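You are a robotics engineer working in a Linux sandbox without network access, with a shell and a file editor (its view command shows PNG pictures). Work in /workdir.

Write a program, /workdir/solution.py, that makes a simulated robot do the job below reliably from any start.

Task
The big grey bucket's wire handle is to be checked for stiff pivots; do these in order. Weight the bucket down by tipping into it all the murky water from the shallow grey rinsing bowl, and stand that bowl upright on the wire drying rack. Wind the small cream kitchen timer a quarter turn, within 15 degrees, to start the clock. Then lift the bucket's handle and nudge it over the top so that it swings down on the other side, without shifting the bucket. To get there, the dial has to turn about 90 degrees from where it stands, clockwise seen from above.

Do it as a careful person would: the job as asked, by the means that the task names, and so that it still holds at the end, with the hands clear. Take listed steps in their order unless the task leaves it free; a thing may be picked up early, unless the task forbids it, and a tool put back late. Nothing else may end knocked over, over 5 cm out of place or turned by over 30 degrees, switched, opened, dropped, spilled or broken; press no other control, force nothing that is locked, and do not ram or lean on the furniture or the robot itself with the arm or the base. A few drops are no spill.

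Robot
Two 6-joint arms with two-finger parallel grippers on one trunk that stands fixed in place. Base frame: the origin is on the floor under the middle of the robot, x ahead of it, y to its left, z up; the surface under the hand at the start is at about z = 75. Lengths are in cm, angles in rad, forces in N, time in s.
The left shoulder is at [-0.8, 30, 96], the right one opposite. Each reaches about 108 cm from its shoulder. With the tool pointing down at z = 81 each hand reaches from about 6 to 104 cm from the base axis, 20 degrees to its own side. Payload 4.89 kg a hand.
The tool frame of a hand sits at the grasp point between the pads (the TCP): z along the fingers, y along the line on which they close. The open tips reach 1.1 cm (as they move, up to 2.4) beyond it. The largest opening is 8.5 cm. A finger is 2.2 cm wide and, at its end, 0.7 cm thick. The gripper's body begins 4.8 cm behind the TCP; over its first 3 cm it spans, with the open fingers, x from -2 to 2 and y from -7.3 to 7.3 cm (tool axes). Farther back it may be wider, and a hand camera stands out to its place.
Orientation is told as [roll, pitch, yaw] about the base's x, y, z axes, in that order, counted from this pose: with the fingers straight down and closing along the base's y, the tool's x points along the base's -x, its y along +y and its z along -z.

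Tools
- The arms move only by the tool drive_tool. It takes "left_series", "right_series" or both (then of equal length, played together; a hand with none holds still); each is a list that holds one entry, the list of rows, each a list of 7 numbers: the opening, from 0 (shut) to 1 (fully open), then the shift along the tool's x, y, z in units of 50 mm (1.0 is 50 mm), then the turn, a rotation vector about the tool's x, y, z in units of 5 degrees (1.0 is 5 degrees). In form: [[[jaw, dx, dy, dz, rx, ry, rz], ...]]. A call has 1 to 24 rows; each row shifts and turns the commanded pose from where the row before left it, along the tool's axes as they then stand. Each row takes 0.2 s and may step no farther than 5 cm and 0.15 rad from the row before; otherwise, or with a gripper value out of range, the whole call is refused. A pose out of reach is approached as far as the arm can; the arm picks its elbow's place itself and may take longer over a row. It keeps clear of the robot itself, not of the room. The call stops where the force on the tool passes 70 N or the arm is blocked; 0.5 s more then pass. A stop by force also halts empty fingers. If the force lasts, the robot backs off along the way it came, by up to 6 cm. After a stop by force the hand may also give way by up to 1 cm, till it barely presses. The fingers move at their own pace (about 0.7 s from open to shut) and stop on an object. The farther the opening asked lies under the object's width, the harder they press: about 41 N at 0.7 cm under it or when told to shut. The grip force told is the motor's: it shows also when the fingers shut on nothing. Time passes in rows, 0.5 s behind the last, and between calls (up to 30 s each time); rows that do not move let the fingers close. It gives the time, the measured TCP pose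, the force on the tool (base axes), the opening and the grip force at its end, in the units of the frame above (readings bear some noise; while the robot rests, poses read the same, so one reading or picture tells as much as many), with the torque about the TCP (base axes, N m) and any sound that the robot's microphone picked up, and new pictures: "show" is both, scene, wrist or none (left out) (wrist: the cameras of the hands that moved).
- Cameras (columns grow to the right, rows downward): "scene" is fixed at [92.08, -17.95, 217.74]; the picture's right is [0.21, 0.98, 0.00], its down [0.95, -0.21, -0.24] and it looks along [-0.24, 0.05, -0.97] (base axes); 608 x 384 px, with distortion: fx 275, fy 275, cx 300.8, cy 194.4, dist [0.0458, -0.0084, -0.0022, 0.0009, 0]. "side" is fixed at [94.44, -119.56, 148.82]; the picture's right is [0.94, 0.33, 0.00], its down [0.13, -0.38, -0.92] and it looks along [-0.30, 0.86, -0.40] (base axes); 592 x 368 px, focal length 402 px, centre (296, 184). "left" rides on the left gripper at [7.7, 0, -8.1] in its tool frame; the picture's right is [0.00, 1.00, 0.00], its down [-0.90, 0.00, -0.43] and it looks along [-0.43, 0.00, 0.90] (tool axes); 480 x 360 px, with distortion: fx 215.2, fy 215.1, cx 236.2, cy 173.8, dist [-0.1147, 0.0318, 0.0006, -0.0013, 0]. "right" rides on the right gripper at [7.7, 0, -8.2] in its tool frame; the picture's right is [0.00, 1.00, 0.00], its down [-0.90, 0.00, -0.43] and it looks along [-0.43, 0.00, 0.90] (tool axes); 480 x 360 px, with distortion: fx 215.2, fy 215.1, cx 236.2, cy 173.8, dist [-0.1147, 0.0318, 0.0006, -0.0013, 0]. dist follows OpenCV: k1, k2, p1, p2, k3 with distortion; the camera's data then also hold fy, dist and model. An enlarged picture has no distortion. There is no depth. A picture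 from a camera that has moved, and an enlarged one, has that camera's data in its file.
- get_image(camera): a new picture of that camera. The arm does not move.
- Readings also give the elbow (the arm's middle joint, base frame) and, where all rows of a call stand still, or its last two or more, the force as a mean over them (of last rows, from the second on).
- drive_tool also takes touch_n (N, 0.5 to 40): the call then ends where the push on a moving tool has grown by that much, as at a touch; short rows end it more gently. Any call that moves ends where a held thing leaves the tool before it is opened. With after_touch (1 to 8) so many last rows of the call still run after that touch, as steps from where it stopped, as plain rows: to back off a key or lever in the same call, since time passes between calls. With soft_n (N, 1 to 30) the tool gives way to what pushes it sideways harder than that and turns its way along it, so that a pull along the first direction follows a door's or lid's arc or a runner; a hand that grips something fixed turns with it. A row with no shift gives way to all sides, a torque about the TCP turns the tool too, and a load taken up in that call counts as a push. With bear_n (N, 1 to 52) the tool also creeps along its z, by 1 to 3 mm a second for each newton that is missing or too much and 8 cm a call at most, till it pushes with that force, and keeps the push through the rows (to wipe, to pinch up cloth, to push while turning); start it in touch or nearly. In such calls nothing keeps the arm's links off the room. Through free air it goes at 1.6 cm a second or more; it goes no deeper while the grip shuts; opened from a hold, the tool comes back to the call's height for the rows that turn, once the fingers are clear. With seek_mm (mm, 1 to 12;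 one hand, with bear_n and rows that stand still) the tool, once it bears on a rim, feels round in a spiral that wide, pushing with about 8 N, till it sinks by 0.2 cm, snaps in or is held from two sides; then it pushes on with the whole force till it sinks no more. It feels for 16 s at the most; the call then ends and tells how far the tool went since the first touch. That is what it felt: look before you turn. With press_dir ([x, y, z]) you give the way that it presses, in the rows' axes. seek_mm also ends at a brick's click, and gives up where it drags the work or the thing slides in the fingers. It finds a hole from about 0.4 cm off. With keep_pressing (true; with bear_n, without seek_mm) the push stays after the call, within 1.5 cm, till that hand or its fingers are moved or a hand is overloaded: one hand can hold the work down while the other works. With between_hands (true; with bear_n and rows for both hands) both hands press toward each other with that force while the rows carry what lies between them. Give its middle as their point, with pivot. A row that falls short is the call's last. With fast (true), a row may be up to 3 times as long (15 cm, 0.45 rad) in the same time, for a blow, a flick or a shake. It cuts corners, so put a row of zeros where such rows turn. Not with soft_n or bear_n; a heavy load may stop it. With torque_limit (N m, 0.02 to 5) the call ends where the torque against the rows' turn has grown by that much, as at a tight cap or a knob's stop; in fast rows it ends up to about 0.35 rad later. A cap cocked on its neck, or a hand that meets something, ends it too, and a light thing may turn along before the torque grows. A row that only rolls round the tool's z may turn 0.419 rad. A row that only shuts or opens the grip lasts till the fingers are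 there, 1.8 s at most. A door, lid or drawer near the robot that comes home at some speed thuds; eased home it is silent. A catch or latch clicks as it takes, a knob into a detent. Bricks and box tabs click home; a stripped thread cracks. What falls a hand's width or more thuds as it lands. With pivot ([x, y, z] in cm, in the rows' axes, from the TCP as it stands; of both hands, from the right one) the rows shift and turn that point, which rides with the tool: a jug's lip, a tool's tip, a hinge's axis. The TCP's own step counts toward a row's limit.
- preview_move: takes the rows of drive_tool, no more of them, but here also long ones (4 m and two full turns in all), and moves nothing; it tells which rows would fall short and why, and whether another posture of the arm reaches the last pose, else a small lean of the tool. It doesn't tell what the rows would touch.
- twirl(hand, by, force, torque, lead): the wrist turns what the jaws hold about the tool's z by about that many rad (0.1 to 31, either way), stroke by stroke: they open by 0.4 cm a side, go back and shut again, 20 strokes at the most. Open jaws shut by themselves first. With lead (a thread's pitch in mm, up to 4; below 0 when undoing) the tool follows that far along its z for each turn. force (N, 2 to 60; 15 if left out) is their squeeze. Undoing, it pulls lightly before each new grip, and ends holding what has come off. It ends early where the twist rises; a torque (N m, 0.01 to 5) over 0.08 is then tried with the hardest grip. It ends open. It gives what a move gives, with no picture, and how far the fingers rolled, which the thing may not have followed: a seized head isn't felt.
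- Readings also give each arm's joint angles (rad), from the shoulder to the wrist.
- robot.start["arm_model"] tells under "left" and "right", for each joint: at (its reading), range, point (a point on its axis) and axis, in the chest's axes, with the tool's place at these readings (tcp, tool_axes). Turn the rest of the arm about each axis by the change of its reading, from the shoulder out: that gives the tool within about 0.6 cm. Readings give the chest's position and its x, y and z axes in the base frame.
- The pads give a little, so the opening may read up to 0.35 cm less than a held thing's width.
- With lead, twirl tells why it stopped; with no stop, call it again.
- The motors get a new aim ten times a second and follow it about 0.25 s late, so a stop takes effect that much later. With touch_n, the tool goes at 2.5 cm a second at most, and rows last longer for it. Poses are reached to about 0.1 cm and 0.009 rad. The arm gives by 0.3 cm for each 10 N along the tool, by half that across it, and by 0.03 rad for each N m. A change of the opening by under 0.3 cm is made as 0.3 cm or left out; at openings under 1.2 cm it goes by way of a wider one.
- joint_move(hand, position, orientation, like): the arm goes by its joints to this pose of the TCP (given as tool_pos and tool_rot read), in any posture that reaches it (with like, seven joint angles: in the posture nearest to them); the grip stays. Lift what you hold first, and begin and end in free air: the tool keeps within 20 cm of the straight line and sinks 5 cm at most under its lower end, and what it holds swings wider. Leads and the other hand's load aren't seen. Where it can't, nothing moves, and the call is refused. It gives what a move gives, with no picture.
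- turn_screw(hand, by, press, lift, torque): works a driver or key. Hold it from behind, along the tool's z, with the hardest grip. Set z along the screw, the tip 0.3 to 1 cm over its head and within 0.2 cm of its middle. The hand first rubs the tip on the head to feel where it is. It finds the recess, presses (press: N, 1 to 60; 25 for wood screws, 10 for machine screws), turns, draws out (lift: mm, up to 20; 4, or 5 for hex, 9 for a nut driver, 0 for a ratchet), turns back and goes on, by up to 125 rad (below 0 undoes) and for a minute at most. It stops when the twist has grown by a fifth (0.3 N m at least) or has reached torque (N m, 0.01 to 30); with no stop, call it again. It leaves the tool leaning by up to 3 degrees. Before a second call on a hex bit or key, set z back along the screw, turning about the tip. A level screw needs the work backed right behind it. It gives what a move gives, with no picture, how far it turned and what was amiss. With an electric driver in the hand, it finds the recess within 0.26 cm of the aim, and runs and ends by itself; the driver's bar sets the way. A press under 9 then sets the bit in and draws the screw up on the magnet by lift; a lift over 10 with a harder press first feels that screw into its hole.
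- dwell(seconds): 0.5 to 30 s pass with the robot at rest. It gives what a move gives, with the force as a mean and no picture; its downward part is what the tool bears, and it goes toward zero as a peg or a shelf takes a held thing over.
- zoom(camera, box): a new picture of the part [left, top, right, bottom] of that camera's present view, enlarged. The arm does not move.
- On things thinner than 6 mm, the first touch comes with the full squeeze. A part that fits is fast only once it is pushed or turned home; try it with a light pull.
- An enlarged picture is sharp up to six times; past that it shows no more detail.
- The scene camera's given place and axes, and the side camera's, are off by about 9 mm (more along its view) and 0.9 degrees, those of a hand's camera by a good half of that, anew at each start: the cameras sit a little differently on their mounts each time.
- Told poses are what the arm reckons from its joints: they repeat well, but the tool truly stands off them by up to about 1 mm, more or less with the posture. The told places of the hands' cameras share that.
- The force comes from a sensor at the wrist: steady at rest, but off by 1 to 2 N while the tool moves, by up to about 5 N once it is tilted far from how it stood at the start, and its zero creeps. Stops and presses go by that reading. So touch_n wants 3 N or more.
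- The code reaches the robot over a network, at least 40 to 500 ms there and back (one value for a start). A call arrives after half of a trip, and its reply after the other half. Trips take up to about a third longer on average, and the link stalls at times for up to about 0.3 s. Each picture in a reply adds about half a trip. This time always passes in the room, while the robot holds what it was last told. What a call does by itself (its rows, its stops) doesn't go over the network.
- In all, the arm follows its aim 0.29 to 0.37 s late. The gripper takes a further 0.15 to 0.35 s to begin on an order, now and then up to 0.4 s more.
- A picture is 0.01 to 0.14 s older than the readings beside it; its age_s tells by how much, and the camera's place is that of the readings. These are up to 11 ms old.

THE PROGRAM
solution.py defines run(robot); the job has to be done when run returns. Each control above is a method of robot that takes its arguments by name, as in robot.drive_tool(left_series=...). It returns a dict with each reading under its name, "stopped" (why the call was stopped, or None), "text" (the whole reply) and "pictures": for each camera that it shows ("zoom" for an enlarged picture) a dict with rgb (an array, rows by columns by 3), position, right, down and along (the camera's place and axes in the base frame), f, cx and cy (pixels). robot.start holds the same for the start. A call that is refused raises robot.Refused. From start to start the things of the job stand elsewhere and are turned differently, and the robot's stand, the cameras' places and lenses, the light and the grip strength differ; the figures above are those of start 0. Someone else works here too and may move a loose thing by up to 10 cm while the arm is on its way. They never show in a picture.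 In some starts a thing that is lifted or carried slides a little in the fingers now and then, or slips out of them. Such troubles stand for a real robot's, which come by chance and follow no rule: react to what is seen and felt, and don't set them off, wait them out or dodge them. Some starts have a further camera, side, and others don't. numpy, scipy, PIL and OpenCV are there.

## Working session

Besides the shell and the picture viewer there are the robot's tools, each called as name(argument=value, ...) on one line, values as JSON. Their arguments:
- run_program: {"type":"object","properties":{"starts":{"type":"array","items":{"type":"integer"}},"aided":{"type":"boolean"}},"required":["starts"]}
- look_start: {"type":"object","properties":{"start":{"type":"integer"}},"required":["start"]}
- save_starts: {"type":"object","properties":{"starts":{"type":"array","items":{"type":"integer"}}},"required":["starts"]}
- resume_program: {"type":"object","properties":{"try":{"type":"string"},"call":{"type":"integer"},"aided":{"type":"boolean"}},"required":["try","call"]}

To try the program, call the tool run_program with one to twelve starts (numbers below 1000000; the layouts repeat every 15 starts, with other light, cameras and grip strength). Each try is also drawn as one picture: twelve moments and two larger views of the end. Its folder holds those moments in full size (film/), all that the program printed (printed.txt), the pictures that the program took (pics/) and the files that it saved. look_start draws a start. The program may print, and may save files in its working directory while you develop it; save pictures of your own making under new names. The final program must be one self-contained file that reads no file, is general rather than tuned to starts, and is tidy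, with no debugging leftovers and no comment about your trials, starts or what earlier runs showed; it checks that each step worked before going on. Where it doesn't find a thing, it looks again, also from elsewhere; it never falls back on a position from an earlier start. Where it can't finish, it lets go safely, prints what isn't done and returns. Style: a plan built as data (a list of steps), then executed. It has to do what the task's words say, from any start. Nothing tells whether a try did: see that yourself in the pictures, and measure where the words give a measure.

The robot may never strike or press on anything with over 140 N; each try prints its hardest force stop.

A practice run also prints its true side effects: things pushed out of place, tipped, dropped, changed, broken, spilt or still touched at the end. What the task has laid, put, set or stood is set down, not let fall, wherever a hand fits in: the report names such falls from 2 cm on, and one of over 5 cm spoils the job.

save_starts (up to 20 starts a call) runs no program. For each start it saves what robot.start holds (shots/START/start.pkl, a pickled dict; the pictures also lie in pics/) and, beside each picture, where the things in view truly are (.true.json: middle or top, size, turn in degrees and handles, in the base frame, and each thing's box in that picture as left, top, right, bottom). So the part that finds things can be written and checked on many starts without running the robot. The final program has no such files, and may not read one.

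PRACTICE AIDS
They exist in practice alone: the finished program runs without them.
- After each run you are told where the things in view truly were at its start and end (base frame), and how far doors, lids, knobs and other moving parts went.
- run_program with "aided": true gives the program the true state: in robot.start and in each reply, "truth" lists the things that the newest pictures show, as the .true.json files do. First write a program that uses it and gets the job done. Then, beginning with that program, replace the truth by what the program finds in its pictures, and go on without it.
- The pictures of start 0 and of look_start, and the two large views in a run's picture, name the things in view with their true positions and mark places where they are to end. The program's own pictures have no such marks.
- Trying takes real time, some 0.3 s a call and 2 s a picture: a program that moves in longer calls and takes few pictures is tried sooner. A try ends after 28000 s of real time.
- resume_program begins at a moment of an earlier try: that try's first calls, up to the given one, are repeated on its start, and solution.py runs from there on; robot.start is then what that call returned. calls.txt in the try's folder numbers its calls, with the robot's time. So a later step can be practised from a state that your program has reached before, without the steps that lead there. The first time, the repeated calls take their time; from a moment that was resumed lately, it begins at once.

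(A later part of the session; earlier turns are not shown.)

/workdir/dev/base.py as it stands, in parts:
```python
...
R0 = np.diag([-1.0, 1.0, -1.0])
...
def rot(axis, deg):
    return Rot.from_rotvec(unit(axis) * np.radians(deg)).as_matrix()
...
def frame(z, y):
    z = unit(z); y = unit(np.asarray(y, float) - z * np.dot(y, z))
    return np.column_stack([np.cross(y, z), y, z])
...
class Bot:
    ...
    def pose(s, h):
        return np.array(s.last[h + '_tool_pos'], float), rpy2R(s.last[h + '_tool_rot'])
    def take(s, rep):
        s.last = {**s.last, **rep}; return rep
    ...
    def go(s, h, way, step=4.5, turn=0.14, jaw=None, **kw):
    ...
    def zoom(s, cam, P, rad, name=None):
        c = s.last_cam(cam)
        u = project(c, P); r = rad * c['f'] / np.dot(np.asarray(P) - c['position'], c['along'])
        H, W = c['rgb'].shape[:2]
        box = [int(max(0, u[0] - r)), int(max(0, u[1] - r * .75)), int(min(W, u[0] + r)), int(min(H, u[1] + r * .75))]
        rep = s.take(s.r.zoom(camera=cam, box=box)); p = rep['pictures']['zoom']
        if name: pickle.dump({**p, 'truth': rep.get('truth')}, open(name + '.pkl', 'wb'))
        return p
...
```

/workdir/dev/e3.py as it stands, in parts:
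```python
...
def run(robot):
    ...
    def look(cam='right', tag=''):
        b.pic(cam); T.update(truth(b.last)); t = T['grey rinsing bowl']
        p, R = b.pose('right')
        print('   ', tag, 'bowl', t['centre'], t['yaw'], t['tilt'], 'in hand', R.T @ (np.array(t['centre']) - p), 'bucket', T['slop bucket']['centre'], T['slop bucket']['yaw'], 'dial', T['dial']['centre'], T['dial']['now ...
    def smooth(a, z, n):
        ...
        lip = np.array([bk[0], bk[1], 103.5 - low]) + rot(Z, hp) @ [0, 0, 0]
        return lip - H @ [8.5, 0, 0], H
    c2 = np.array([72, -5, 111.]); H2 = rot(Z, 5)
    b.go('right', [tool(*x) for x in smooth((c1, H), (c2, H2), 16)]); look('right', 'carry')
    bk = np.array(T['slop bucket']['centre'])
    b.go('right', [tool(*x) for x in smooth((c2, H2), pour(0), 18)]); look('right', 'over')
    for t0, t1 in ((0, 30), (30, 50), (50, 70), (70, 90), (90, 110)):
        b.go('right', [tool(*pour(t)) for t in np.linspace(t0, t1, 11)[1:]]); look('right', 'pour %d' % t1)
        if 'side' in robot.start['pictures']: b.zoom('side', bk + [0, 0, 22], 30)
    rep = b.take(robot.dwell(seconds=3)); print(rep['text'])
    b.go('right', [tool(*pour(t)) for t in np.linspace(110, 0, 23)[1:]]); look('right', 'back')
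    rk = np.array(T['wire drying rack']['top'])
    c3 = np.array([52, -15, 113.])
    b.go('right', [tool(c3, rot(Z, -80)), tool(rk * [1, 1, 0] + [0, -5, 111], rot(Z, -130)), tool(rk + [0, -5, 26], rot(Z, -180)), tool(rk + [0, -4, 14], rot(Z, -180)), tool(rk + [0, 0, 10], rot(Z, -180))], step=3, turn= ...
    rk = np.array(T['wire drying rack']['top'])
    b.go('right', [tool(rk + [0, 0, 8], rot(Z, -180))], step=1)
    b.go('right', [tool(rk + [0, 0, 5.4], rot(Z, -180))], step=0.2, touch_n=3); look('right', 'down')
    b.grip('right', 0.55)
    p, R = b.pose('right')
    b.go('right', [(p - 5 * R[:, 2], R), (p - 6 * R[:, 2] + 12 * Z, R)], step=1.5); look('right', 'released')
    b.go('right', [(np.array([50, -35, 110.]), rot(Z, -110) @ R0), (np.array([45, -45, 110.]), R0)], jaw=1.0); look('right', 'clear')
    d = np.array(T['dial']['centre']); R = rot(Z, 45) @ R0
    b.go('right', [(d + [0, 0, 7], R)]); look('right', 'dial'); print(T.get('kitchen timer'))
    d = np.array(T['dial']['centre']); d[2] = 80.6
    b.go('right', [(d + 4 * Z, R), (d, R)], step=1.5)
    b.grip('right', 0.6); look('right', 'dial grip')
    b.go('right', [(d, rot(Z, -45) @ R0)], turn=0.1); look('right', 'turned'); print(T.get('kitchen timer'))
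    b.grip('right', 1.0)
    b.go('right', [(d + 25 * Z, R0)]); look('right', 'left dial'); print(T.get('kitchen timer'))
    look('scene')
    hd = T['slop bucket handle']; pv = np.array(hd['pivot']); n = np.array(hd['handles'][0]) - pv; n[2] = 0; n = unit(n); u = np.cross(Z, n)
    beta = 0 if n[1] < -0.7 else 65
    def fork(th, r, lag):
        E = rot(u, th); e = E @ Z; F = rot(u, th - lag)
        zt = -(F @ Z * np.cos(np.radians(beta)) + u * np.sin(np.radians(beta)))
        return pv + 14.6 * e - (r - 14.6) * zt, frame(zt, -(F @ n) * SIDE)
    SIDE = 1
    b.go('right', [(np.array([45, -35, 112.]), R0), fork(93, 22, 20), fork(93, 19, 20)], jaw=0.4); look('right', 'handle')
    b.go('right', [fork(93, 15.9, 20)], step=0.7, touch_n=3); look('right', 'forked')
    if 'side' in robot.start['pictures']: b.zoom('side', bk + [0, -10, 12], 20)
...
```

View /workdir/pics/a.png

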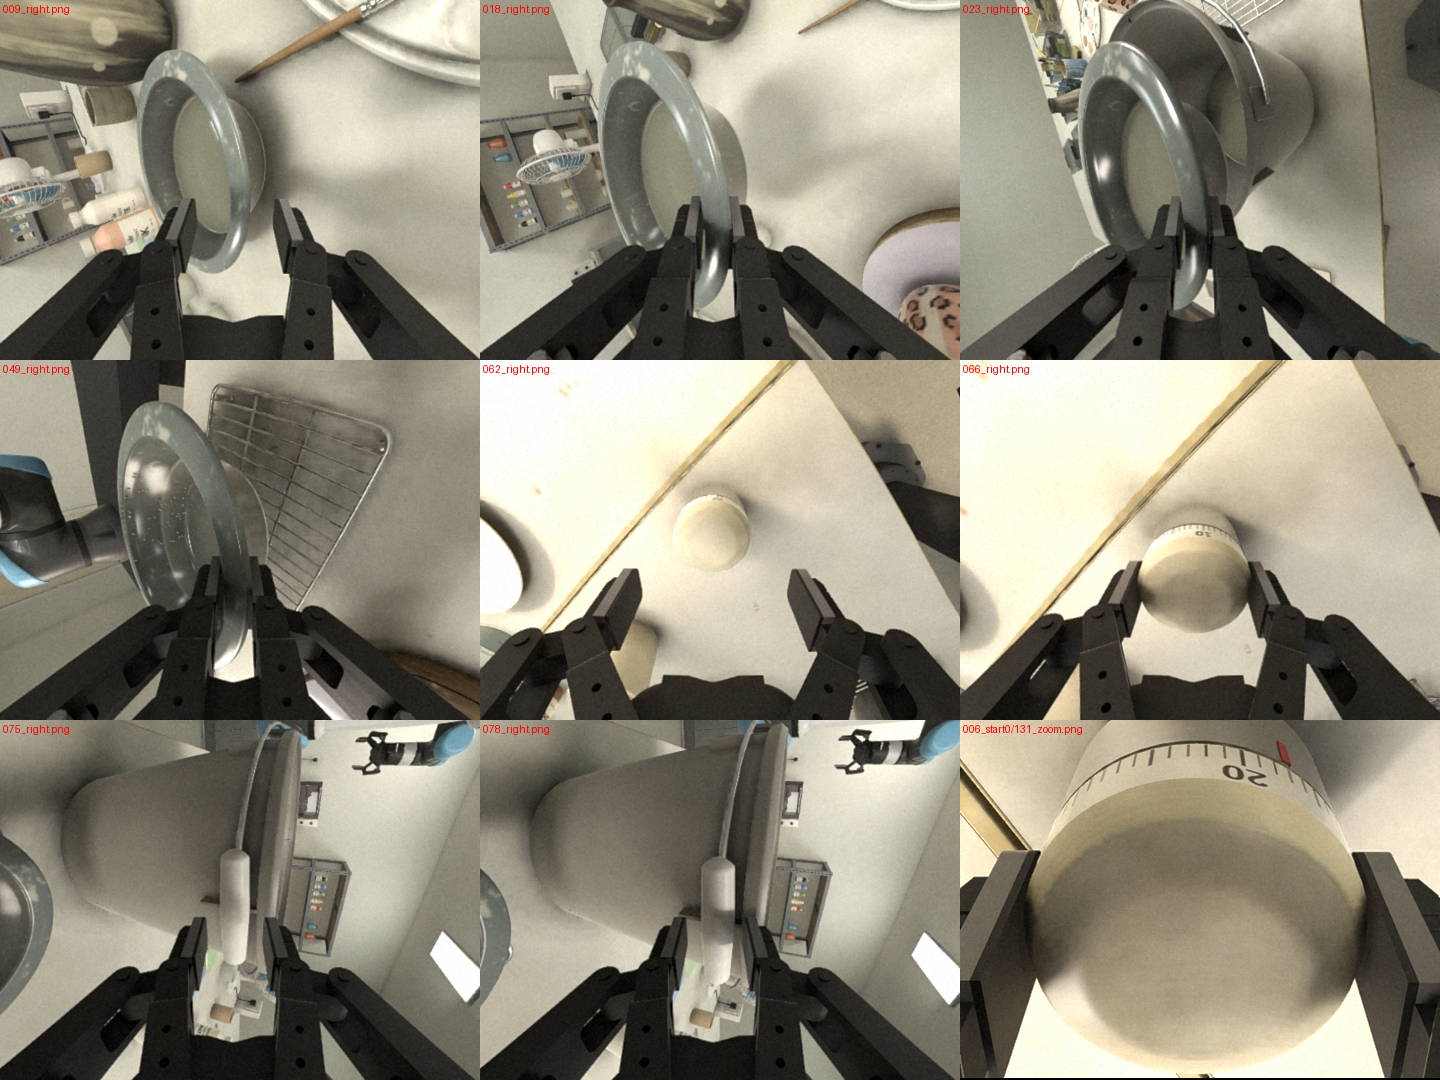

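```bash
cd /workdir/dev && python3 - <<'E'
s=open('e3.py').read()
s=s.replace("        if 'side' in robot.start['pictures']: b.zoom('side', bk + [0, 0, 22], 30)\n","")
s=s.replace("; print(rep['text'])","")
s=s.replace("""        print('   ', tag, 'bowl', t['centre'], t['yaw'], t['tilt'], 'in hand', R.T @ (np.array(t['centre']) - p), 'bucket', T['slop bucket']['centre'], T['slop bucket']['yaw'], 'dial', T['dial']['centre'], T['dial']['now'], 'rack', T['wire drying rack']['top'])""",
"""        print('@', b.last['t'], tag, 'bowl', t['centre'], t['yaw'], t['tilt'], 'hand', R.T @ (np.array(t['centre']) - p), b.last['right_grip_width'], 'bk', T['slop bucket']['centre'][:2], T['slop bucket']['yaw'], 'dial', T['dial']['centre'][:2], T['dial']['now'], 'rack', T['wire drying rack']['top'][:2], T['slop bucket handle']['now'])""")
s=s.replace("b.go('right', [(d, rot(Z, -45) @ R0)], turn=0.1); look","b.take(robot.drive_tool(right_series=[[[0.6, 0, 0, 0, 0, 0, 0]] * 3], bear_n=9)); b.take(robot.drive_tool(right_series=[[[0.6, 0, 0, 0, 0, 0, 93 / 75]] * 15], bear_n=9)); look")
i=s.index("    beta = 0 if")
s=s[:i]+'''    def prod(th, al, sl, gap=0):
        zt = -n * np.cos(np.radians(al)) - Z * np.sin(np.radians(al)); m = -n * np.sin(np.radians(al)) + Z * np.cos(np.radians(al))
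        C = pv + 14.6 * (rot(u, th) @ Z)
        return C - (0.95 + 1.1 + gap) * m + (sl - 2.4) * zt, frame(zt, u * SIDE)
    SIDE = -1
    p, R = prod(93, 55, 1.85); p = p - 1.0 * Z
    b.go('right', [(np.array([45, -35, 115.]), R0), (p + 5 * n + 10 * Z, R), (p + 3 * n, R)], jaw=0); look('right', 'handle')
    b.go('right', [(p, R)], step=0.7); look('right', 'under')
    if 'side' in robot.start['pictures']: b.zoom('side', pv + 14 * n, 15)
    b.go('right', [prod(th, 55, np.interp(th, [45, 65, 76, 82, 93], [2, 1.1, 1.1, 1.6, 1.85])) for th in np.linspace(93, 60, 12)]); look('right', 'lifted')
    b.go('right', [prod(th, np.interp(th, [-15, 40], [85, 55]), np.interp(th, [45, 65], [2, 1.1])) for th in np.linspace(60, -15, 20)[1:]]); look('right', 'top')
    p, R = b.pose('right')
    b.go('right', [(p + 6 * Z + 5 * n, R)], step=1.5); look('scene', 'end')
'''
open('e3.py','w').write(s)
E
cat base.py e3.py > ../solution.py
```

```text
(no output)
```

run_program(starts=[1,2,3,8,20,21], aided=true)

```text
start 1: the program ran to its end; ended at 110 s after 65 calls; force stops 0; side effects: none; picture: runs/007_start1/film.png
truly, at the start (base frame, cm): grey rinsing bowl middle [104.7, -22.0, 78.2], turned -50.0 degrees; slop bucket middle [47.7, 8.9, 88.2], turned 12.0 degrees; wire drying rack top [43.0, -23.0, 77.2], turned -90.0 degrees; dial middle [43.9, -41.9, 79.8], turned to 0.0 degrees (shut 0.0, open 355.0); slop bucket handle middle [50.5, -4.1, 98.8], turned to 93.0 degrees (shut 93.0, open -93.0)
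truly, at the end (base frame, cm): grey rinsing bowl middle [42.9, -23.0, 80.4], turned 89.0 degrees; slop bucket middle [47.7, 8.9, 88.2], turned 12.0 degrees; wire drying rack top [43.0, -23.0, 77.2], turned -90.0 degrees; dial middle [44.0, -41.9, 79.8], turned to 90.7 degrees (shut 0.0, open 355.0); slop bucket handle middle [44.9, 21.9, 98.8], turned to -93.0 degrees (shut 93.0, open -93.0)
truly, parts that move: dial turns from 0 (shut) to 355 (open) degrees: 0 at the start, 0 to 92.8 on the way, 90.7 at the end; slop bucket handle turns from 93 (shut) to -93 (open) degrees: 93 at the start, -93 to 93 on the way, -93 at the end; lilac turntable turns from 0 (shut) to 360 (open) degrees: -0 at the start, -0 to -0 on the way, -0 at the end
, 0.2] M [0.02, 0.01, 0.01] w 8.5
grip 6.2 21.0 F [-0.4, 0.1, 0.7] M [0.03, -0.02, 0.01]
@ 83.8 dial grip bowl [42.9, -23.0, 80.4] 89.0 0 hand [-12.71  14.08   0.18] 6.2 bk [47.7, 8.9] 12.0 dial [43.9, -41.9] 0.0 rack [43.0, -23.0] 93.0
@ 89.0 turned bowl [42.9, -23.0, 80.4] 89.0 0 hand [14.7  11.98  0.25] 6.2 bk [47.7, 8.9] 12.0 dial [44.0, -41.9] 92.8 rack [43.0, -23.0] 93.0
{'name': 'kitchen timer', 'centre': [44.0, -41.9, 76.7], 'size': [6.2, 6.2, 3.4], 'yaw': 66.0, 'tilt': 0, 'foot_top_z': [75.0, 78.5]}
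grip 8.5 0.1 F [-0.4, 0.2, 0.5] M [-0.03, -0.05, 0.01]
right t 93.0 at [ 43.97 -41.74 105.3 ] err [ 0.07  0.16 -0.3 ] rot [-0.4   0.   -0.23] F [-0.4, 0.4, -0.2] M [-0.06, -0.05, 0.0] w 8.5
@ 93.0 left dial bowl [42.9, -23.0, 80.4] 89.0 0 hand [ 1.14 18.91 24.77] 8.5 bk [47.7, 8.9] 12.0 dial [44.0, -41.9] 92.4 rack [43.0, -23.0] 93.0
{'name': 'kitchen timer', 'centre': [44.0, -41.9, 76.7], 'size': [6.2, 6.2, 3.4], 'yaw': 66.0, 'tilt': 0, 'foot_top_z': [75.0, 78.4]}
@ 93.0  bowl [42.9, -23.0, 80.4] 89.0 0 hand [ 1.14 18.91 24.77] 8.5 bk [47.7, 8.9] 12.0 dial [44.0, -41.9] 92.4 rack [43.0, -23.0] 93.0
right t 98.0 at [ 51.76 -10.28  97.09] err [-0.09 -0.05  0.08] rot [0.25 0.25 0.  ] F [-0.1, 0.8, 0.9] M [-0.14, -0.1, -0.02] w 0.0
@ 98.0 handle bowl [42.9, -23.0, 80.4] 89.0 0 hand [18.28 11.3   7.55] 0.0 bk [47.7, 8.9] 12.0 dial [44.0, -41.9] 91.9 rack [43.0, -23.0] 93.0
right t 99.8 at [51.27 -7.27 97.02] err [0.06 0.03 0.01] rot [ 0.12  0.31 -0.05] F [-0.4, 1.0, 0.5] M [-0.13, -0.14, -0.03] w 0.0
@ 99.8 under bowl [42.9, -23.0, 80.4] 89.0 0 hand [20.73 11.42  5.79] 0.0 bk [47.7, 8.9] 12.0 dial [44.0, -41.9] 91.7 rack [43.0, -23.0] 93.0
right t 103.2 at [ 50.75  -5.69 106.55] err [-0.12  0.01  0.05] rot [-0.46 -0.29 -0.2 ] F [-0.8, 0.5, 0.2] M [-0.16, -0.18, -0.06] w 0.0
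@ 103.2 lifted bowl [42.9, -23.0, 80.4] 89.0 0 hand [27.39 11.37 12.86] 0.0 bk [47.7, 8.9] 12.0 dial [44.0, -41.9] 91.4 rack [43.0, -23.0] 59.7
right t 107.9 at [ 47.31  10.51 113.86] err [-0.03 -0.05  0.04] rot [ 0.44 -0.2   0.47] F [0.1, 0.8, -0.1] M [-0.1, -0.02, 0.0] w 0.0
@ 107.9 top bowl [42.9, -23.0, 80.4] 89.0 0 hand [34.71 11.84 30.28] 0.0 bk [47.7, 8.9] 12.0 dial [44.0, -41.9] 90.9 rack [43.0, -23.0] -93.0
right t 109.9 at [ 48.36   5.67 119.88] err [-0.01  0.05  0.02] rot [ 0.11  0.03 -0.  ] F [0.0, 1.0, -0.3] M [-0.14, 0.0, 0.0] w 0.0
@ 109.9 end bowl [42.9, -23.0, 80.4] 89.0 0 hand [30.42 11.83 36.67] 0.0 bk [47.7, 8.9] 12.0 dial [44.0, -41.9] 90.7 rack [43.0, -23.0] -93.0

start 2: the program ran to its end; ended at 118 s after 66 calls; force stops 0; side effects: spilled 148 ml or g; something was spilt; picture: runs/007_start2/film.png
truly, at the start (base frame, cm): grey rinsing bowl middle [99.7, -17.0, 78.2], turned -50.0 degrees; slop bucket middle [47.0, 15.0, 88.2], turned 0.0 degrees; wire drying rack top [38.0, -18.0, 77.2], turned -90.0 degrees; dial middle [39.0, -46.4, 79.8], turned to 0.0 degrees (shut 0.0, open 355.0); slop bucket handle middle [47.0, 1.7, 98.8], turned to 93.0 degrees (shut 93.0, open -93.0)
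truly, at the end (base frame, cm): grey rinsing bowl middle [37.9, -17.9, 80.4], turned 89.0 degrees; slop bucket middle [50.8, 12.1, 88.2], turned 10.0 degrees; wire drying rack top [38.0, -18.0, 77.2], turned -90.0 degrees; dial middle [39.0, -46.4, 79.8], turned to 90.3 degrees (shut 0.0, open 355.0); slop bucket handle middle [48.5, 25.2, 98.8], turned to -93.0 degrees (shut 93.0, open -93.0)
truly, parts that move: dial turns from 0 (shut) to 355 (open) degrees: 0 at the start, 0 to 92.9 on the way, 90.3 at the end; slop bucket handle turns from 93 (shut) to -93 (open) degrees: 93 at the start, -93 to 93 on the way, -93 at the end; lilac turntable turns from 0 (shut) to 360 (open) degrees: -0 at the start, -0 to -0 on the way, -0 at the end
0.0] M [0.08, 0.01, 0.01] w 8.5
grip 6.16 32.8 F [0.0, -0.2, 1.0] M [0.06, -0.01, 0.02]
@ 86.5 dial grip bowl [37.9, -17.9, 80.4] 89.0 0 hand [-19.38  20.86   0.14] 6.16 bk [50.8, 12.1] 10.0 dial [38.9, -46.3] 0.0 rack [38.0, -18.0] 93.0
@ 92.4 turned bowl [37.9, -17.9, 80.4] 89.0 0 hand [21.92 18.25  0.11] 6.16 bk [50.8, 12.1] 10.0 dial [39.0, -46.4] 92.9 rack [38.0, -18.0] 93.0
{'name': 'kitchen timer', 'centre': [39.0, -46.4, 76.7], 'size': [6.2, 6.2, 3.4], 'yaw': 32.0, 'tilt': 0, 'foot_top_z': [75.0, 78.4]}
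grip 8.5 0.0 F [0.0, 0.0, 0.4] M [0.01, -0.02, 0.0]
right t 96.9 at [ 39.03 -46.34 105.39] err [ 0.03  0.06 -0.21] rot [-0.23 -0.29 -0.  ] F [-0.2, 0.0, -0.5] M [0.0, -0.06, -0.02] w 8.5
@ 96.9 left dial bowl [37.9, -17.9, 80.4] 89.0 0 hand [ 1.25 28.54 24.87] 8.5 bk [50.8, 12.1] 10.0 dial [39.0, -46.4] 92.4 rack [38.0, -18.0] 93.0
{'name': 'kitchen timer', 'centre': [39.0, -46.4, 76.7], 'size': [6.2, 6.2, 3.4], 'yaw': 32.0, 'tilt': 0, 'foot_top_z': [75.0, 78.4]}
@ 96.9  bowl [37.9, -17.9, 80.4] 89.0 0 hand [ 1.25 28.54 24.87] 8.5 bk [50.8, 12.1] 10.0 dial [39.0, -46.4] 92.3 rack [38.0, -18.0] 93.0
right t 103.0 at [54.26 -7.24 97.04] err [ 0.09 -0.06  0.03] rot [ 0.39  0.16 -0.16] F [0.0, -0.5, 0.0] M [0.04, -0.02, 0.0] w 0.0
@ 103.0 handle bowl [37.9, -17.9, 80.4] 89.0 0 hand [15.96 17.9   9.11] 0.0 bk [50.8, 12.1] 10.0 dial [39.0, -46.4] 91.7 rack [38.0, -18.0] 93.0
right t 105.4 at [53.62 -4.19 96.97] err [-0.03  0.04 -0.04] rot [-0.15 -0.12 -0.17] F [-0.5, -0.5, -0.3] M [0.08, -0.07, -0.03] w 0.0
@ 105.4 under bowl [37.9, -17.9, 80.4] 89.0 0 hand [18.36 17.84  7.38] 0.0 bk [50.8, 12.1] 10.0 dial [39.0, -46.4] 91.5 rack [38.0, -18.0] 93.0
right t 109.6 at [ 53.44  -2.66 106.54] err [ 0.07 -0.04  0.04] rot [0.25 0.28 0.34] F [-0.1, -0.4, -0.3] M [-0.03, -0.04, -0.03] w 0.0
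@ 109.6 lifted bowl [37.9, -17.9, 80.4] 89.0 0 hand [25.13 17.9  14.33] 0.0 bk [50.8, 12.1] 10.0 dial [39.0, -46.4] 91.1 rack [38.0, -18.0] 59.8
right t 114.8 at [ 50.51  13.81 113.67] err [ 0.    0.03 -0.15] rot [-0.1  -0.19 -0.24] F [-0.2, 0.1, 0.0] M [-0.01, -0.05, 0.0] w 0.0
@ 114.8 top bowl [37.9, -17.9, 80.4] 89.0 0 hand [31.85 17.86 30.62] 0.0 bk [50.8, 12.1] 10.0 dial [39.0, -46.4] 90.6 rack [38.0, -18.0] -93.0
right t 117.3 at [ 51.48   8.92 119.75] err [0.11 0.04 0.08] rot [0. 0. 0.] F [0.7, 0.1, 0.1] M [0.01, 0.09, 0.0] w 0.0
@ 117.3 end bowl [37.9, -17.9, 80.4] 89.0 0 hand [27.4  18.01 37.1 ] 0.0 bk [50.8, 12.1] 10.0 dial [39.0, -46.4] 90.3 rack [38.0, -18.0] -93.0

start 3: the program ran to its end; ended at 127 s after 65 calls; force stops 0; side effects: none; picture: runs/007_start3/film.png
truly, at the start (base frame, cm): grey rinsing bowl middle [99.7, -22.0, 78.2], turned -50.0 degrees; slop bucket middle [47.0, 10.0, 88.2], turned 0.0 degrees; wire drying rack top [38.0, -23.0, 77.2], turned -90.0 degrees; dial middle [36.5, -57.1, 79.8], turned to 0.0 degrees (shut 0.0, open 355.0); slop bucket handle middle [47.0, -3.3, 98.8], turned to 93.0 degrees (shut 93.0, open -93.0)
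truly, at the end (base frame, cm): grey rinsing bowl middle [37.9, -23.0, 80.4], turned 89.0 degrees; slop bucket middle [47.0, 10.0, 88.2], turned 0.0 degrees; wire drying rack top [38.0, -23.0, 77.2], turned -90.0 degrees; dial middle [36.6, -57.2, 79.8], turned to 90.4 degrees (shut 0.0, open 355.0); slop bucket handle middle [47.0, 23.3, 98.8], turned to -93.0 degrees (shut 93.0, open -93.0)
truly, parts that move: dial turns from 0 (shut) to 355 (open) degrees: 0 at the start, 0 to 92.9 on the way, 90.4 at the end; slop bucket handle turns from 93 (shut) to -93 (open) degrees: 93 at the start, -93 to 93 on the way, -93 at the end; lilac turntable turns from 0 (shut) to 360 (open) degrees: -0 at the start, -0 to -0 on the way, -0 at the end
, 0.02] w 8.52
grip 6.19 29.3 F [-1.1, 0.2, 0.1] M [-0.01, -0.12, 0.01]
@ 95.8 dial grip bowl [37.9, -23.0, 80.4] 89.0 0 hand [-25.1   23.21   0.03] 6.19 bk [47.0, 10.0] 0.0 dial [36.6, -57.2] 0.0 rack [38.0, -23.0] 93.0
@ 101.7 turned bowl [37.9, -23.0, 80.4] 89.0 0 hand [24.46 23.87  0.05] 6.19 bk [47.0, 10.0] 0.0 dial [36.6, -57.2] 92.9 rack [38.0, -23.0] 93.0
{'name': 'kitchen timer', 'centre': [36.6, -57.2, 76.7], 'size': [6.2, 6.2, 3.4], 'yaw': -7.0, 'tilt': 0, 'foot_top_z': [75.0, 78.4]}
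grip 8.47 0.1 F [-0.4, 0.1, 0.1] M [-0.01, -0.03, 0.0]
right t 106.3 at [ 36.44 -57.11 105.39] err [-0.06 -0.01 -0.21] rot [ 0.   -0.11  0.17] F [0.4, 0.8, 0.2] M [-0.12, 0.09, -0.01] w 8.47
@ 106.3 left dial bowl [37.9, -23.0, 80.4] 89.0 0 hand [-1.51 34.11 24.99] 8.47 bk [47.0, 10.0] 0.0 dial [36.6, -57.2] 92.4 rack [38.0, -23.0] 93.0
{'name': 'kitchen timer', 'centre': [36.6, -57.2, 76.7], 'size': [6.2, 6.2, 3.4], 'yaw': -7.0, 'tilt': 0, 'foot_top_z': [75.0, 78.4]}
@ 106.3  bowl [37.9, -23.0, 80.4] 89.0 0 hand [-1.51 34.11 24.99] 8.47 bk [47.0, 10.0] 0.0 dial [36.6, -57.2] 92.4 rack [38.0, -23.0] 93.0
right t 112.2 at [46.98 -9.62 97.06] err [-0.02 -0.05  0.05] rot [ 0.01 -0.09  0.06] F [-0.4, 0.8, 1.1] M [-0.15, 0.02, -0.07] w 0.0
@ 112.2 handle bowl [37.9, -23.0, 80.4] 89.0 0 hand [20.5   9.12  5.96] 0.0 bk [47.0, 10.0] 0.0 dial [36.6, -57.2] 91.8 rack [38.0, -23.0] 93.0
right t 114.7 at [47.03 -6.64 97.02] err [ 0.03 -0.07  0.01] rot [ 0.18  0.23 -0.11] F [-0.5, 0.4, 1.3] M [-0.11, 0.0, -0.07] w 0.0
@ 114.7 under bowl [37.9, -23.0, 80.4] 89.0 0 hand [22.98  9.03  4.18] 0.0 bk [47.0, 10.0] 0.0 dial [36.6, -57.2] 91.6 rack [38.0, -23.0] 93.0
right t 118.8 at [ 46.93  -4.89 106.51] err [-0.07  0.05  0.01] rot [-0.11 -0.14 -0.09] F [0.2, -0.4, -0.3] M [0.0, 0.05, -0.04] w 0.0
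@ 118.8 lifted bowl [37.9, -23.0, 80.4] 89.0 0 hand [29.79  9.07 11.03] 0.0 bk [47.0, 10.0] 0.0 dial [36.6, -57.2] 91.2 rack [38.0, -23.0] 59.7
right t 123.9 at [ 46.98  11.69 113.79] err [-0.02 -0.01 -0.03] rot [-0.02  0.   -0.22] F [-0.2, -0.4, 0.4] M [0.06, -0.02, -0.02] w 0.0
@ 123.9 top bowl [37.9, -23.0, 80.4] 89.0 0 hand [37.49  8.95 30.25] 0.0 bk [47.0, 10.0] 0.0 dial [36.6, -57.2] 90.6 rack [38.0, -23.0] -93.0
right t 126.5 at [ 47.02   6.67 119.84] err [ 0.04 -0.02  0.05] rot [ 0.11 -0.    0.  ] F [0.4, 0.5, -0.8] M [-0.06, 0.08, -0.01] w 0.0
@ 126.5 end bowl [37.9, -23.0, 80.4] 89.0 0 hand [33.09  9.01 36.64] 0.0 bk [47.0, 10.0] 0.0 dial [36.6, -57.2] 90.4 rack [38.0, -23.0] -93.0

start 8: the program ran to its end; ended at 128 s after 65 calls; force stops 0; side effects: none; picture: runs/007_start8/film.png
truly, at the start (base frame, cm): grey rinsing bowl middle [99.7, -22.0, 78.2], turned -50.0 degrees; slop bucket middle [45.0, 6.3, 88.2], turned -88.0 degrees; wire drying rack top [38.0, -23.0, 77.2], turned -90.0 degrees; dial middle [40.5, -44.9, 79.8], turned to 0.0 degrees (shut 0.0, open 355.0); slop bucket handle middle [31.7, 5.7, 98.8], turned to 93.0 degrees (shut 93.0, open -93.0)
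truly, at the end (base frame, cm): grey rinsing bowl middle [37.8, -22.8, 80.4], turned 89.0 degrees; slop bucket middle [45.0, 6.3, 88.2], turned -88.0 degrees; wire drying rack top [38.0, -23.0, 77.2], turned -90.0 degrees; dial middle [40.5, -44.8, 79.8], turned to 89.4 degrees (shut 0.0, open 355.0); slop bucket handle middle [58.3, 6.9, 98.8], turned to -93.0 degrees (shut 93.0, open -93.0)
truly, parts that move: dial turns from 0 (shut) to 355 (open) degrees: 0 at the start, 0 to 92 on the way, 89.4 at the end; slop bucket handle turns from 93 (shut) to -93 (open) degrees: 93 at the start, -93 to 93 on the way, -93 at the end; lilac turntable turns from 0 (shut) to 360 (open) degrees: -0 at the start, -0 to -0 on the way, -0 at the end; kitchen scale tare button slides from 0 (shut) to 2 (open) mm: -0 at the start, -0 to -0 on the way, -0 at the end
F [-1.1, 0.3, 1.3] M [-0.01, -0.11, 0.0]
@ 97.7 dial grip bowl [37.8, -22.8, 80.4] 89.0 0 hand [-13.81  17.45   0.17] 6.11 bk [45.0, 6.3] -88.0 dial [40.4, -44.8] 0.0 rack [38.0, -23.0] 93.0
@ 103.6 turned bowl [37.8, -22.8, 80.4] 89.0 0 hand [18.23 12.84  0.07] 6.11 bk [45.0, 6.3] -88.0 dial [40.5, -44.8] 92.0 rack [38.0, -23.0] 93.0
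{'name': 'kitchen timer', 'centre': [40.5, -44.8, 76.7], 'size': [6.2, 6.2, 3.4], 'yaw': -2.0, 'tilt': 0, 'foot_top_z': [75.0, 78.5]}
grip 8.51 0.1 F [-0.2, -0.1, 0.9] M [0.02, -0.04, 0.0]
right t 108.0 at [ 40.42 -45.02 105.23] err [-0.08 -0.12 -0.37] rot [ 0.52 -0.4  -0.11] F [-1.1, -0.5, 0.5] M [0.06, -0.16, -0.02] w 8.51
@ 108.0 left dial bowl [37.8, -22.8, 80.4] 89.0 0 hand [ 2.84 21.99 25.01] 8.51 bk [45.0, 6.3] -88.0 dial [40.5, -44.8] 91.4 rack [38.0, -23.0] 93.0
{'name': 'kitchen timer', 'centre': [40.5, -44.8, 76.7], 'size': [6.2, 6.2, 3.4], 'yaw': -2.0, 'tilt': 0, 'foot_top_z': [75.0, 78.4]}
@ 108.0  bowl [37.8, -22.8, 80.4] 89.0 0 hand [ 2.84 21.99 25.01] 8.51 bk [45.0, 6.3] -88.0 dial [40.5, -44.8] 91.4 rack [38.0, -23.0] 93.0
right t 113.3 at [25.46  5.43 97.03] err [ 0.02 -0.07  0.02] rot [-0.01  0.22 -0.23] F [-0.6, 0.7, -0.7] M [-0.04, -0.19, -0.07] w 0.0
@ 113.3 handle bowl [37.8, -22.8, 80.4] 89.0 0 hand [  0.21 -28.67  20.1 ] 0.0 bk [45.0, 6.3] -88.0 dial [40.5, -44.8] 90.9 rack [38.0, -23.0] 93.0
right t 115.7 at [28.53  5.72 97.01] err [ 0.09  0.1  -0.  ] rot [-0.11  0.27  0.27] F [-0.2, 1.0, -1.2] M [-0.08, -0.2, -0.09] w 0.0
@ 115.7 under bowl [37.8, -22.8, 80.4] 89.0 0 hand [  2.95 -28.89  18.22] 0.0 bk [45.0, 6.3] -88.0 dial [40.5, -44.8] 90.7 rack [38.0, -23.0] 93.0
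right t 119.8 at [ 29.99   5.64 106.52] err [-0.08 -0.05  0.02] rot [ 0.15 -0.12 -0.25] F [0.0, 0.9, -1.5] M [-0.08, -0.08, -0.1] w 0.0
@ 119.8 lifted bowl [37.8, -22.8, 80.4] 89.0 0 hand [  9.46 -28.77  25.2 ] 0.0 bk [45.0, 6.3] -88.0 dial [40.5, -44.8] 90.2 rack [38.0, -23.0] 60.7
right t 125.0 at [ 46.63   6.38 113.88] err [-0.07  0.01  0.06] rot [ 0.12 -0.09  0.35] F [-0.5, -0.2, 0.3] M [0.02, -0.08, -0.02] w 0.0
@ 125.0 top bowl [37.8, -22.8, 80.4] 89.0 0 hand [ 13.13 -28.8   32.38] 0.0 bk [45.0, 6.3] -88.0 dial [40.5, -44.8] 89.7 rack [38.0, -23.0] -93.0
right t 127.6 at [ 41.72   6.32 119.85] err [ 0.09  0.15 -0.03] rot [ 0.01 -0.11  0.  ] F [0.3, -0.4, -0.3] M [0.06, 0.02, -0.01] w 0.0
@ 127.6 end bowl [37.8, -22.8, 80.4] 89.0 0 hand [  8.85 -28.98  38.75] 0.0 bk [45.0, 6.3] -88.0 dial [40.5, -44.8] 89.5 rack [38.0, -23.0] -93.0

start 20: the program ran to its end; ended at 122 s after 65 calls; force stops 0; side effects: none; picture: runs/007_start20/film.png
truly, at the start (base frame, cm): grey rinsing bowl middle [99.7, -22.0, 78.2], turned -50.0 degrees; slop bucket middle [47.0, 10.0, 88.2], turned 0.0 degrees; wire drying rack top [38.0, -23.0, 77.2], turned -90.0 degrees; dial middle [37.0, -40.3, 79.8], turned to 0.0 degrees (shut 0.0, open 355.0); slop bucket handle middle [47.0, -3.3, 98.8], turned to 93.0 degrees (shut 93.0, open -93.0)
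truly, at the end (base frame, cm): grey rinsing bowl middle [38.1, -22.8, 80.4], turned 89.0 degrees; slop bucket middle [47.0, 10.0, 88.2], turned 0.0 degrees; wire drying rack top [38.0, -23.0, 77.2], turned -90.0 degrees; dial middle [37.1, -40.4, 79.8], turned to 90.6 degrees (shut 0.0, open 355.0); slop bucket handle middle [47.0, 23.3, 98.8], turned to -93.0 degrees (shut 93.0, open -93.0)
truly, parts that move: dial turns from 0 (shut) to 355 (open) degrees: 0 at the start, 0 to 93 on the way, 90.6 at the end; slop bucket handle turns from 93 (shut) to -93 (open) degrees: 93 at the start, -93 to 93 on the way, -93 at the end; lilac turntable turns from 0 (shut) to 360 (open) degrees: -0 at the start, -0 to -0 on the way, -0 at the end; kitchen scale tare button slides from 0 (shut) to 2 (open) mm: -0 at the start, -0 to -0 on the way, -0 at the end
 M [-0.03, 0.09, 0.01] w 8.51
grip 6.16 22.7 F [0.2, -0.2, 0.8] M [0.06, 0.01, 0.01]
@ 91.6 dial grip bowl [38.1, -22.8, 80.4] 89.0 0 hand [-13.03  11.73   0.22] 6.16 bk [47.0, 10.0] 0.0 dial [37.1, -40.4] 0.6 rack [38.0, -23.0] 93.0
@ 97.3 turned bowl [38.1, -22.8, 80.4] 89.0 0 hand [12.42 12.52  0.09] 6.16 bk [47.0, 10.0] 0.0 dial [37.1, -40.4] 93.0 rack [38.0, -23.0] 93.0
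{'name': 'kitchen timer', 'centre': [37.1, -40.4, 76.7], 'size': [6.2, 6.2, 3.4], 'yaw': 3.0, 'tilt': 0, 'foot_top_z': [75.0, 78.4]}
grip 8.47 0.2 F [0.6, -0.2, 0.3] M [0.04, 0.08, -0.01]
right t 101.9 at [ 36.75 -40.46 105.22] err [-0.25 -0.16 -0.38] rot [ 0.63 -0.69 -0.17] F [0.4, 0.0, -0.5] M [0.01, 0.07, -0.02] w 8.47
@ 101.9 left dial bowl [38.1, -22.8, 80.4] 89.0 0 hand [-1.   17.39 25.03] 8.47 bk [47.0, 10.0] 0.0 dial [37.1, -40.4] 92.6 rack [38.0, -23.0] 93.0
{'name': 'kitchen timer', 'centre': [37.1, -40.4, 76.7], 'size': [6.2, 6.2, 3.4], 'yaw': 3.0, 'tilt': 0, 'foot_top_z': [75.0, 78.4]}
@ 101.9  bowl [38.1, -22.8, 80.4] 89.0 0 hand [-1.   17.39 25.03] 8.47 bk [47.0, 10.0] 0.0 dial [37.1, -40.4] 92.6 rack [38.0, -23.0] 93.0
right t 107.4 at [46.98 -9.62 96.94] err [-0.02 -0.05 -0.07] rot [-0.11  0.33 -0.27] F [-0.5, 1.9, 0.4] M [-0.21, -0.08, -0.01] w 0.0
@ 107.4 handle bowl [38.1, -22.8, 80.4] 89.0 0 hand [20.34  8.72  6.04] 0.0 bk [47.0, 10.0] 0.0 dial [37.1, -40.4] 92.0 rack [38.0, -23.0] 93.0
right t 109.7 at [47.02 -6.54 96.96] err [ 0.02  0.03 -0.05] rot [0.12 0.14 0.28] F [-0.3, 1.6, 0.6] M [-0.18, -0.07, 0.01] w 0.0
@ 109.7 under bowl [38.1, -22.8, 80.4] 89.0 0 hand [22.8   8.96  4.23] 0.0 bk [47.0, 10.0] 0.0 dial [37.1, -40.4] 91.8 rack [38.0, -23.0] 93.0
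right t 113.7 at [ 46.99  -4.97 106.55] err [-0.01 -0.03  0.05] rot [-0.22 -0.33 -0.22] F [-0.6, 0.9, 0.0] M [-0.19, -0.07, -0.01] w 0.0
@ 113.7 lifted bowl [38.1, -22.8, 80.4] 89.0 0 hand [29.56  8.97 11.25] 0.0 bk [47.0, 10.0] 0.0 dial [37.1, -40.4] 91.4 rack [38.0, -23.0] 59.7
right t 118.8 at [ 47.    11.74 113.79] err [ 0.    0.04 -0.03] rot [-0.02  0.17  0.08] F [0.7, 0.1, 0.2] M [0.0, 0.08, 0.02] w 0.0
@ 118.8 top bowl [38.1, -22.8, 80.4] 89.0 0 hand [37.3   8.85 30.29] 0.0 bk [47.0, 10.0] 0.0 dial [37.1, -40.4] 90.9 rack [38.0, -23.0] -93.0
right t 121.2 at [ 47.07   6.77 119.86] err [0.07 0.03 0.07] rot [ 0.11 -0.06 -0.01] F [0.5, 0.0, 0.2] M [0.01, 0.07, 0.01] w 0.0
@ 121.2 end bowl [38.1, -22.8, 80.4] 89.0 0 hand [32.95  8.93 36.69] 0.0 bk [47.0, 10.0] 0.0 dial [37.1, -40.4] 90.7 rack [38.0, -23.0] -93.0

start 21: the program ran to its end; ended at 116 s after 65 calls; force stops 0; side effects: spilled 71 ml or g; something was spilt; picture: runs/007_start21/film.png
truly, at the start (base frame, cm): grey rinsing bowl middle [99.7, -22.0, 78.2], turned -50.0 degrees; slop bucket middle [43.7, 9.9, 88.2], turned 6.0 degrees; wire drying rack top [38.0, -23.0, 77.2], turned -90.0 degrees; dial middle [40.9, -54.1, 79.8], turned to 0.0 degrees (shut 0.0, open 355.0); slop bucket handle middle [45.1, -3.3, 98.8], turned to 93.0 degrees (shut 93.0, open -93.0)
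truly, at the end (base frame, cm): grey rinsing bowl middle [96.4, -25.2, 78.2], turned -57.0 degrees; slop bucket middle [43.7, 9.9, 88.2], turned 6.0 degrees; wire drying rack top [38.0, -23.0, 77.2], turned -90.0 degrees; dial middle [40.9, -54.1, 79.8], turned to 90.1 degrees (shut 0.0, open 355.0); slop bucket handle middle [42.3, 23.1, 98.8], turned to -93.0 degrees (shut 93.0, open -93.0)
truly, parts that move: dial turns from 0 (shut) to 355 (open) degrees: 0 at the start, 0 to 92.4 on the way, 90.1 at the end; slop bucket handle turns from 93 (shut) to -93 (open) degrees: 93 at the start, -93 to 93 on the way, -93 at the end; lilac turntable turns from 0 (shut) to 360 (open) degrees: -0 at the start, -0 to -0 on the way, -0 at the end
grip 6.16 37.1 F [-0.3, 0.3, 1.1] M [0.0, -0.01, 0.02]
@ 87.4 dial grip bowl [96.4, -25.2, 78.2] -57.0 0 hand [-59.58 -19.1    2.55] 6.16 bk [43.7, 9.9] 6.0 dial [40.9, -54.1] 0.0 rack [38.0, -23.0] 93.0
@ 93.0 turned bowl [96.4, -25.2, 78.2] -57.0 0 hand [-15.78  60.54   2.33] 6.16 bk [43.7, 9.9] 6.0 dial [40.9, -54.1] 92.4 rack [38.0, -23.0] 93.0
{'name': 'kitchen timer', 'centre': [40.9, -54.1, 76.7], 'size': [6.2, 6.2, 3.4], 'yaw': -75.0, 'tilt': 0, 'foot_top_z': [75.0, 78.5]}
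grip 8.52 0.1 F [-0.4, -0.5, 0.8] M [0.08, -0.05, 0.03]
right t 97.5 at [ 40.77 -54.14 105.19] err [-0.13 -0.04 -0.41] rot [-0.12 -0.29 -0.29] F [-0.2, 0.5, 0.1] M [-0.07, 0.0, 0.0] w 8.52
@ 97.5 left dial bowl [96.4, -25.2, 78.2] -57.0 0 hand [-55.35  29.27  27.21] 8.52 bk [43.7, 9.9] 6.0 dial [40.9, -54.1] 91.9 rack [38.0, -23.0] 93.0
{'name': 'kitchen timer', 'centre': [40.9, -54.1, 76.7], 'size': [6.2, 6.2, 3.4], 'yaw': -75.0, 'tilt': 0, 'foot_top_z': [75.0, 78.4]}
@ 97.5  bowl [96.4, -25.2, 78.2] -57.0 0 hand [-55.35  29.27  27.21] 8.52 bk [43.7, 9.9] 6.0 dial [40.9, -54.1] 91.9 rack [38.0, -23.0] 93.0
right t 102.9 at [45.7  -9.5  97.34] err [-0.15  0.06  0.33] rot [0.29 0.03 0.42] F [0.2, 0.7, -0.3] M [-0.04, 0.04, -0.05] w 0.0
@ 102.9 handle bowl [96.4, -25.2, 78.2] -57.0 0 hand [ 28.62 -48.52   3.19] 0.0 bk [43.7, 9.9] 6.0 dial [40.9, -54.1] 91.4 rack [38.0, -23.0] 93.0
right t 105.0 at [45.52 -6.57 96.93] err [ 0.    0.   -0.08] rot [ 0.17  0.11 -0.2 ] F [-0.2, 0.6, 0.0] M [-0.05, 0.02, -0.07] w 0.0
@ 105.0 under bowl [96.4, -25.2, 78.2] -57.0 0 hand [ 30.3  -48.65   1.46] 0.0 bk [43.7, 9.9] 6.0 dial [40.9, -54.1] 91.2 rack [38.0, -23.0] 93.0
right t 108.6 at [ 45.37  -4.96 106.57] err [ 0.03 -0.01  0.07] rot [-0.35  0.15 -0.14] F [-0.1, 0.0, -0.6] M [-0.02, 0.01, -0.09] w 0.0
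@ 108.6 lifted bowl [96.4, -25.2, 78.2] -57.0 0 hand [ 37.1  -48.66   8.64] 0.0 bk [43.7, 9.9] 6.0 dial [40.9, -54.1] 90.8 rack [38.0, -23.0] 59.6
right t 113.4 at [ 43.49  11.58 113.84] err [-0.02 -0.01  0.02] rot [ 0.28 -0.08  0.06] F [0.4, -0.2, 0.2] M [0.01, 0.04, 0.0] w 0.0
@ 113.4 top bowl [96.4, -25.2, 78.2] -57.0 0 hand [ 45.52 -48.44  31.69] 0.0 bk [43.7, 9.9] 6.0 dial [40.9, -54.1] 90.4 rack [38.0, -23.0] -93.0
right t 115.6 at [ 44.07   6.55 119.86] err [ 0.03 -0.06  0.02] rot [-0.    0.   -0.06] F [0.2, 0.5, -0.1] M [-0.07, 0.05, -0.02] w 0.0
@ 115.6 end bowl [96.4, -25.2, 78.2] -57.0 0 hand [ 40.98 -48.44  38.15] 0.0 bk [43.7, 9.9] 6.0 dial [40.9, -54.1] 90.1 rack [38.0, -23.0] -93.0
```

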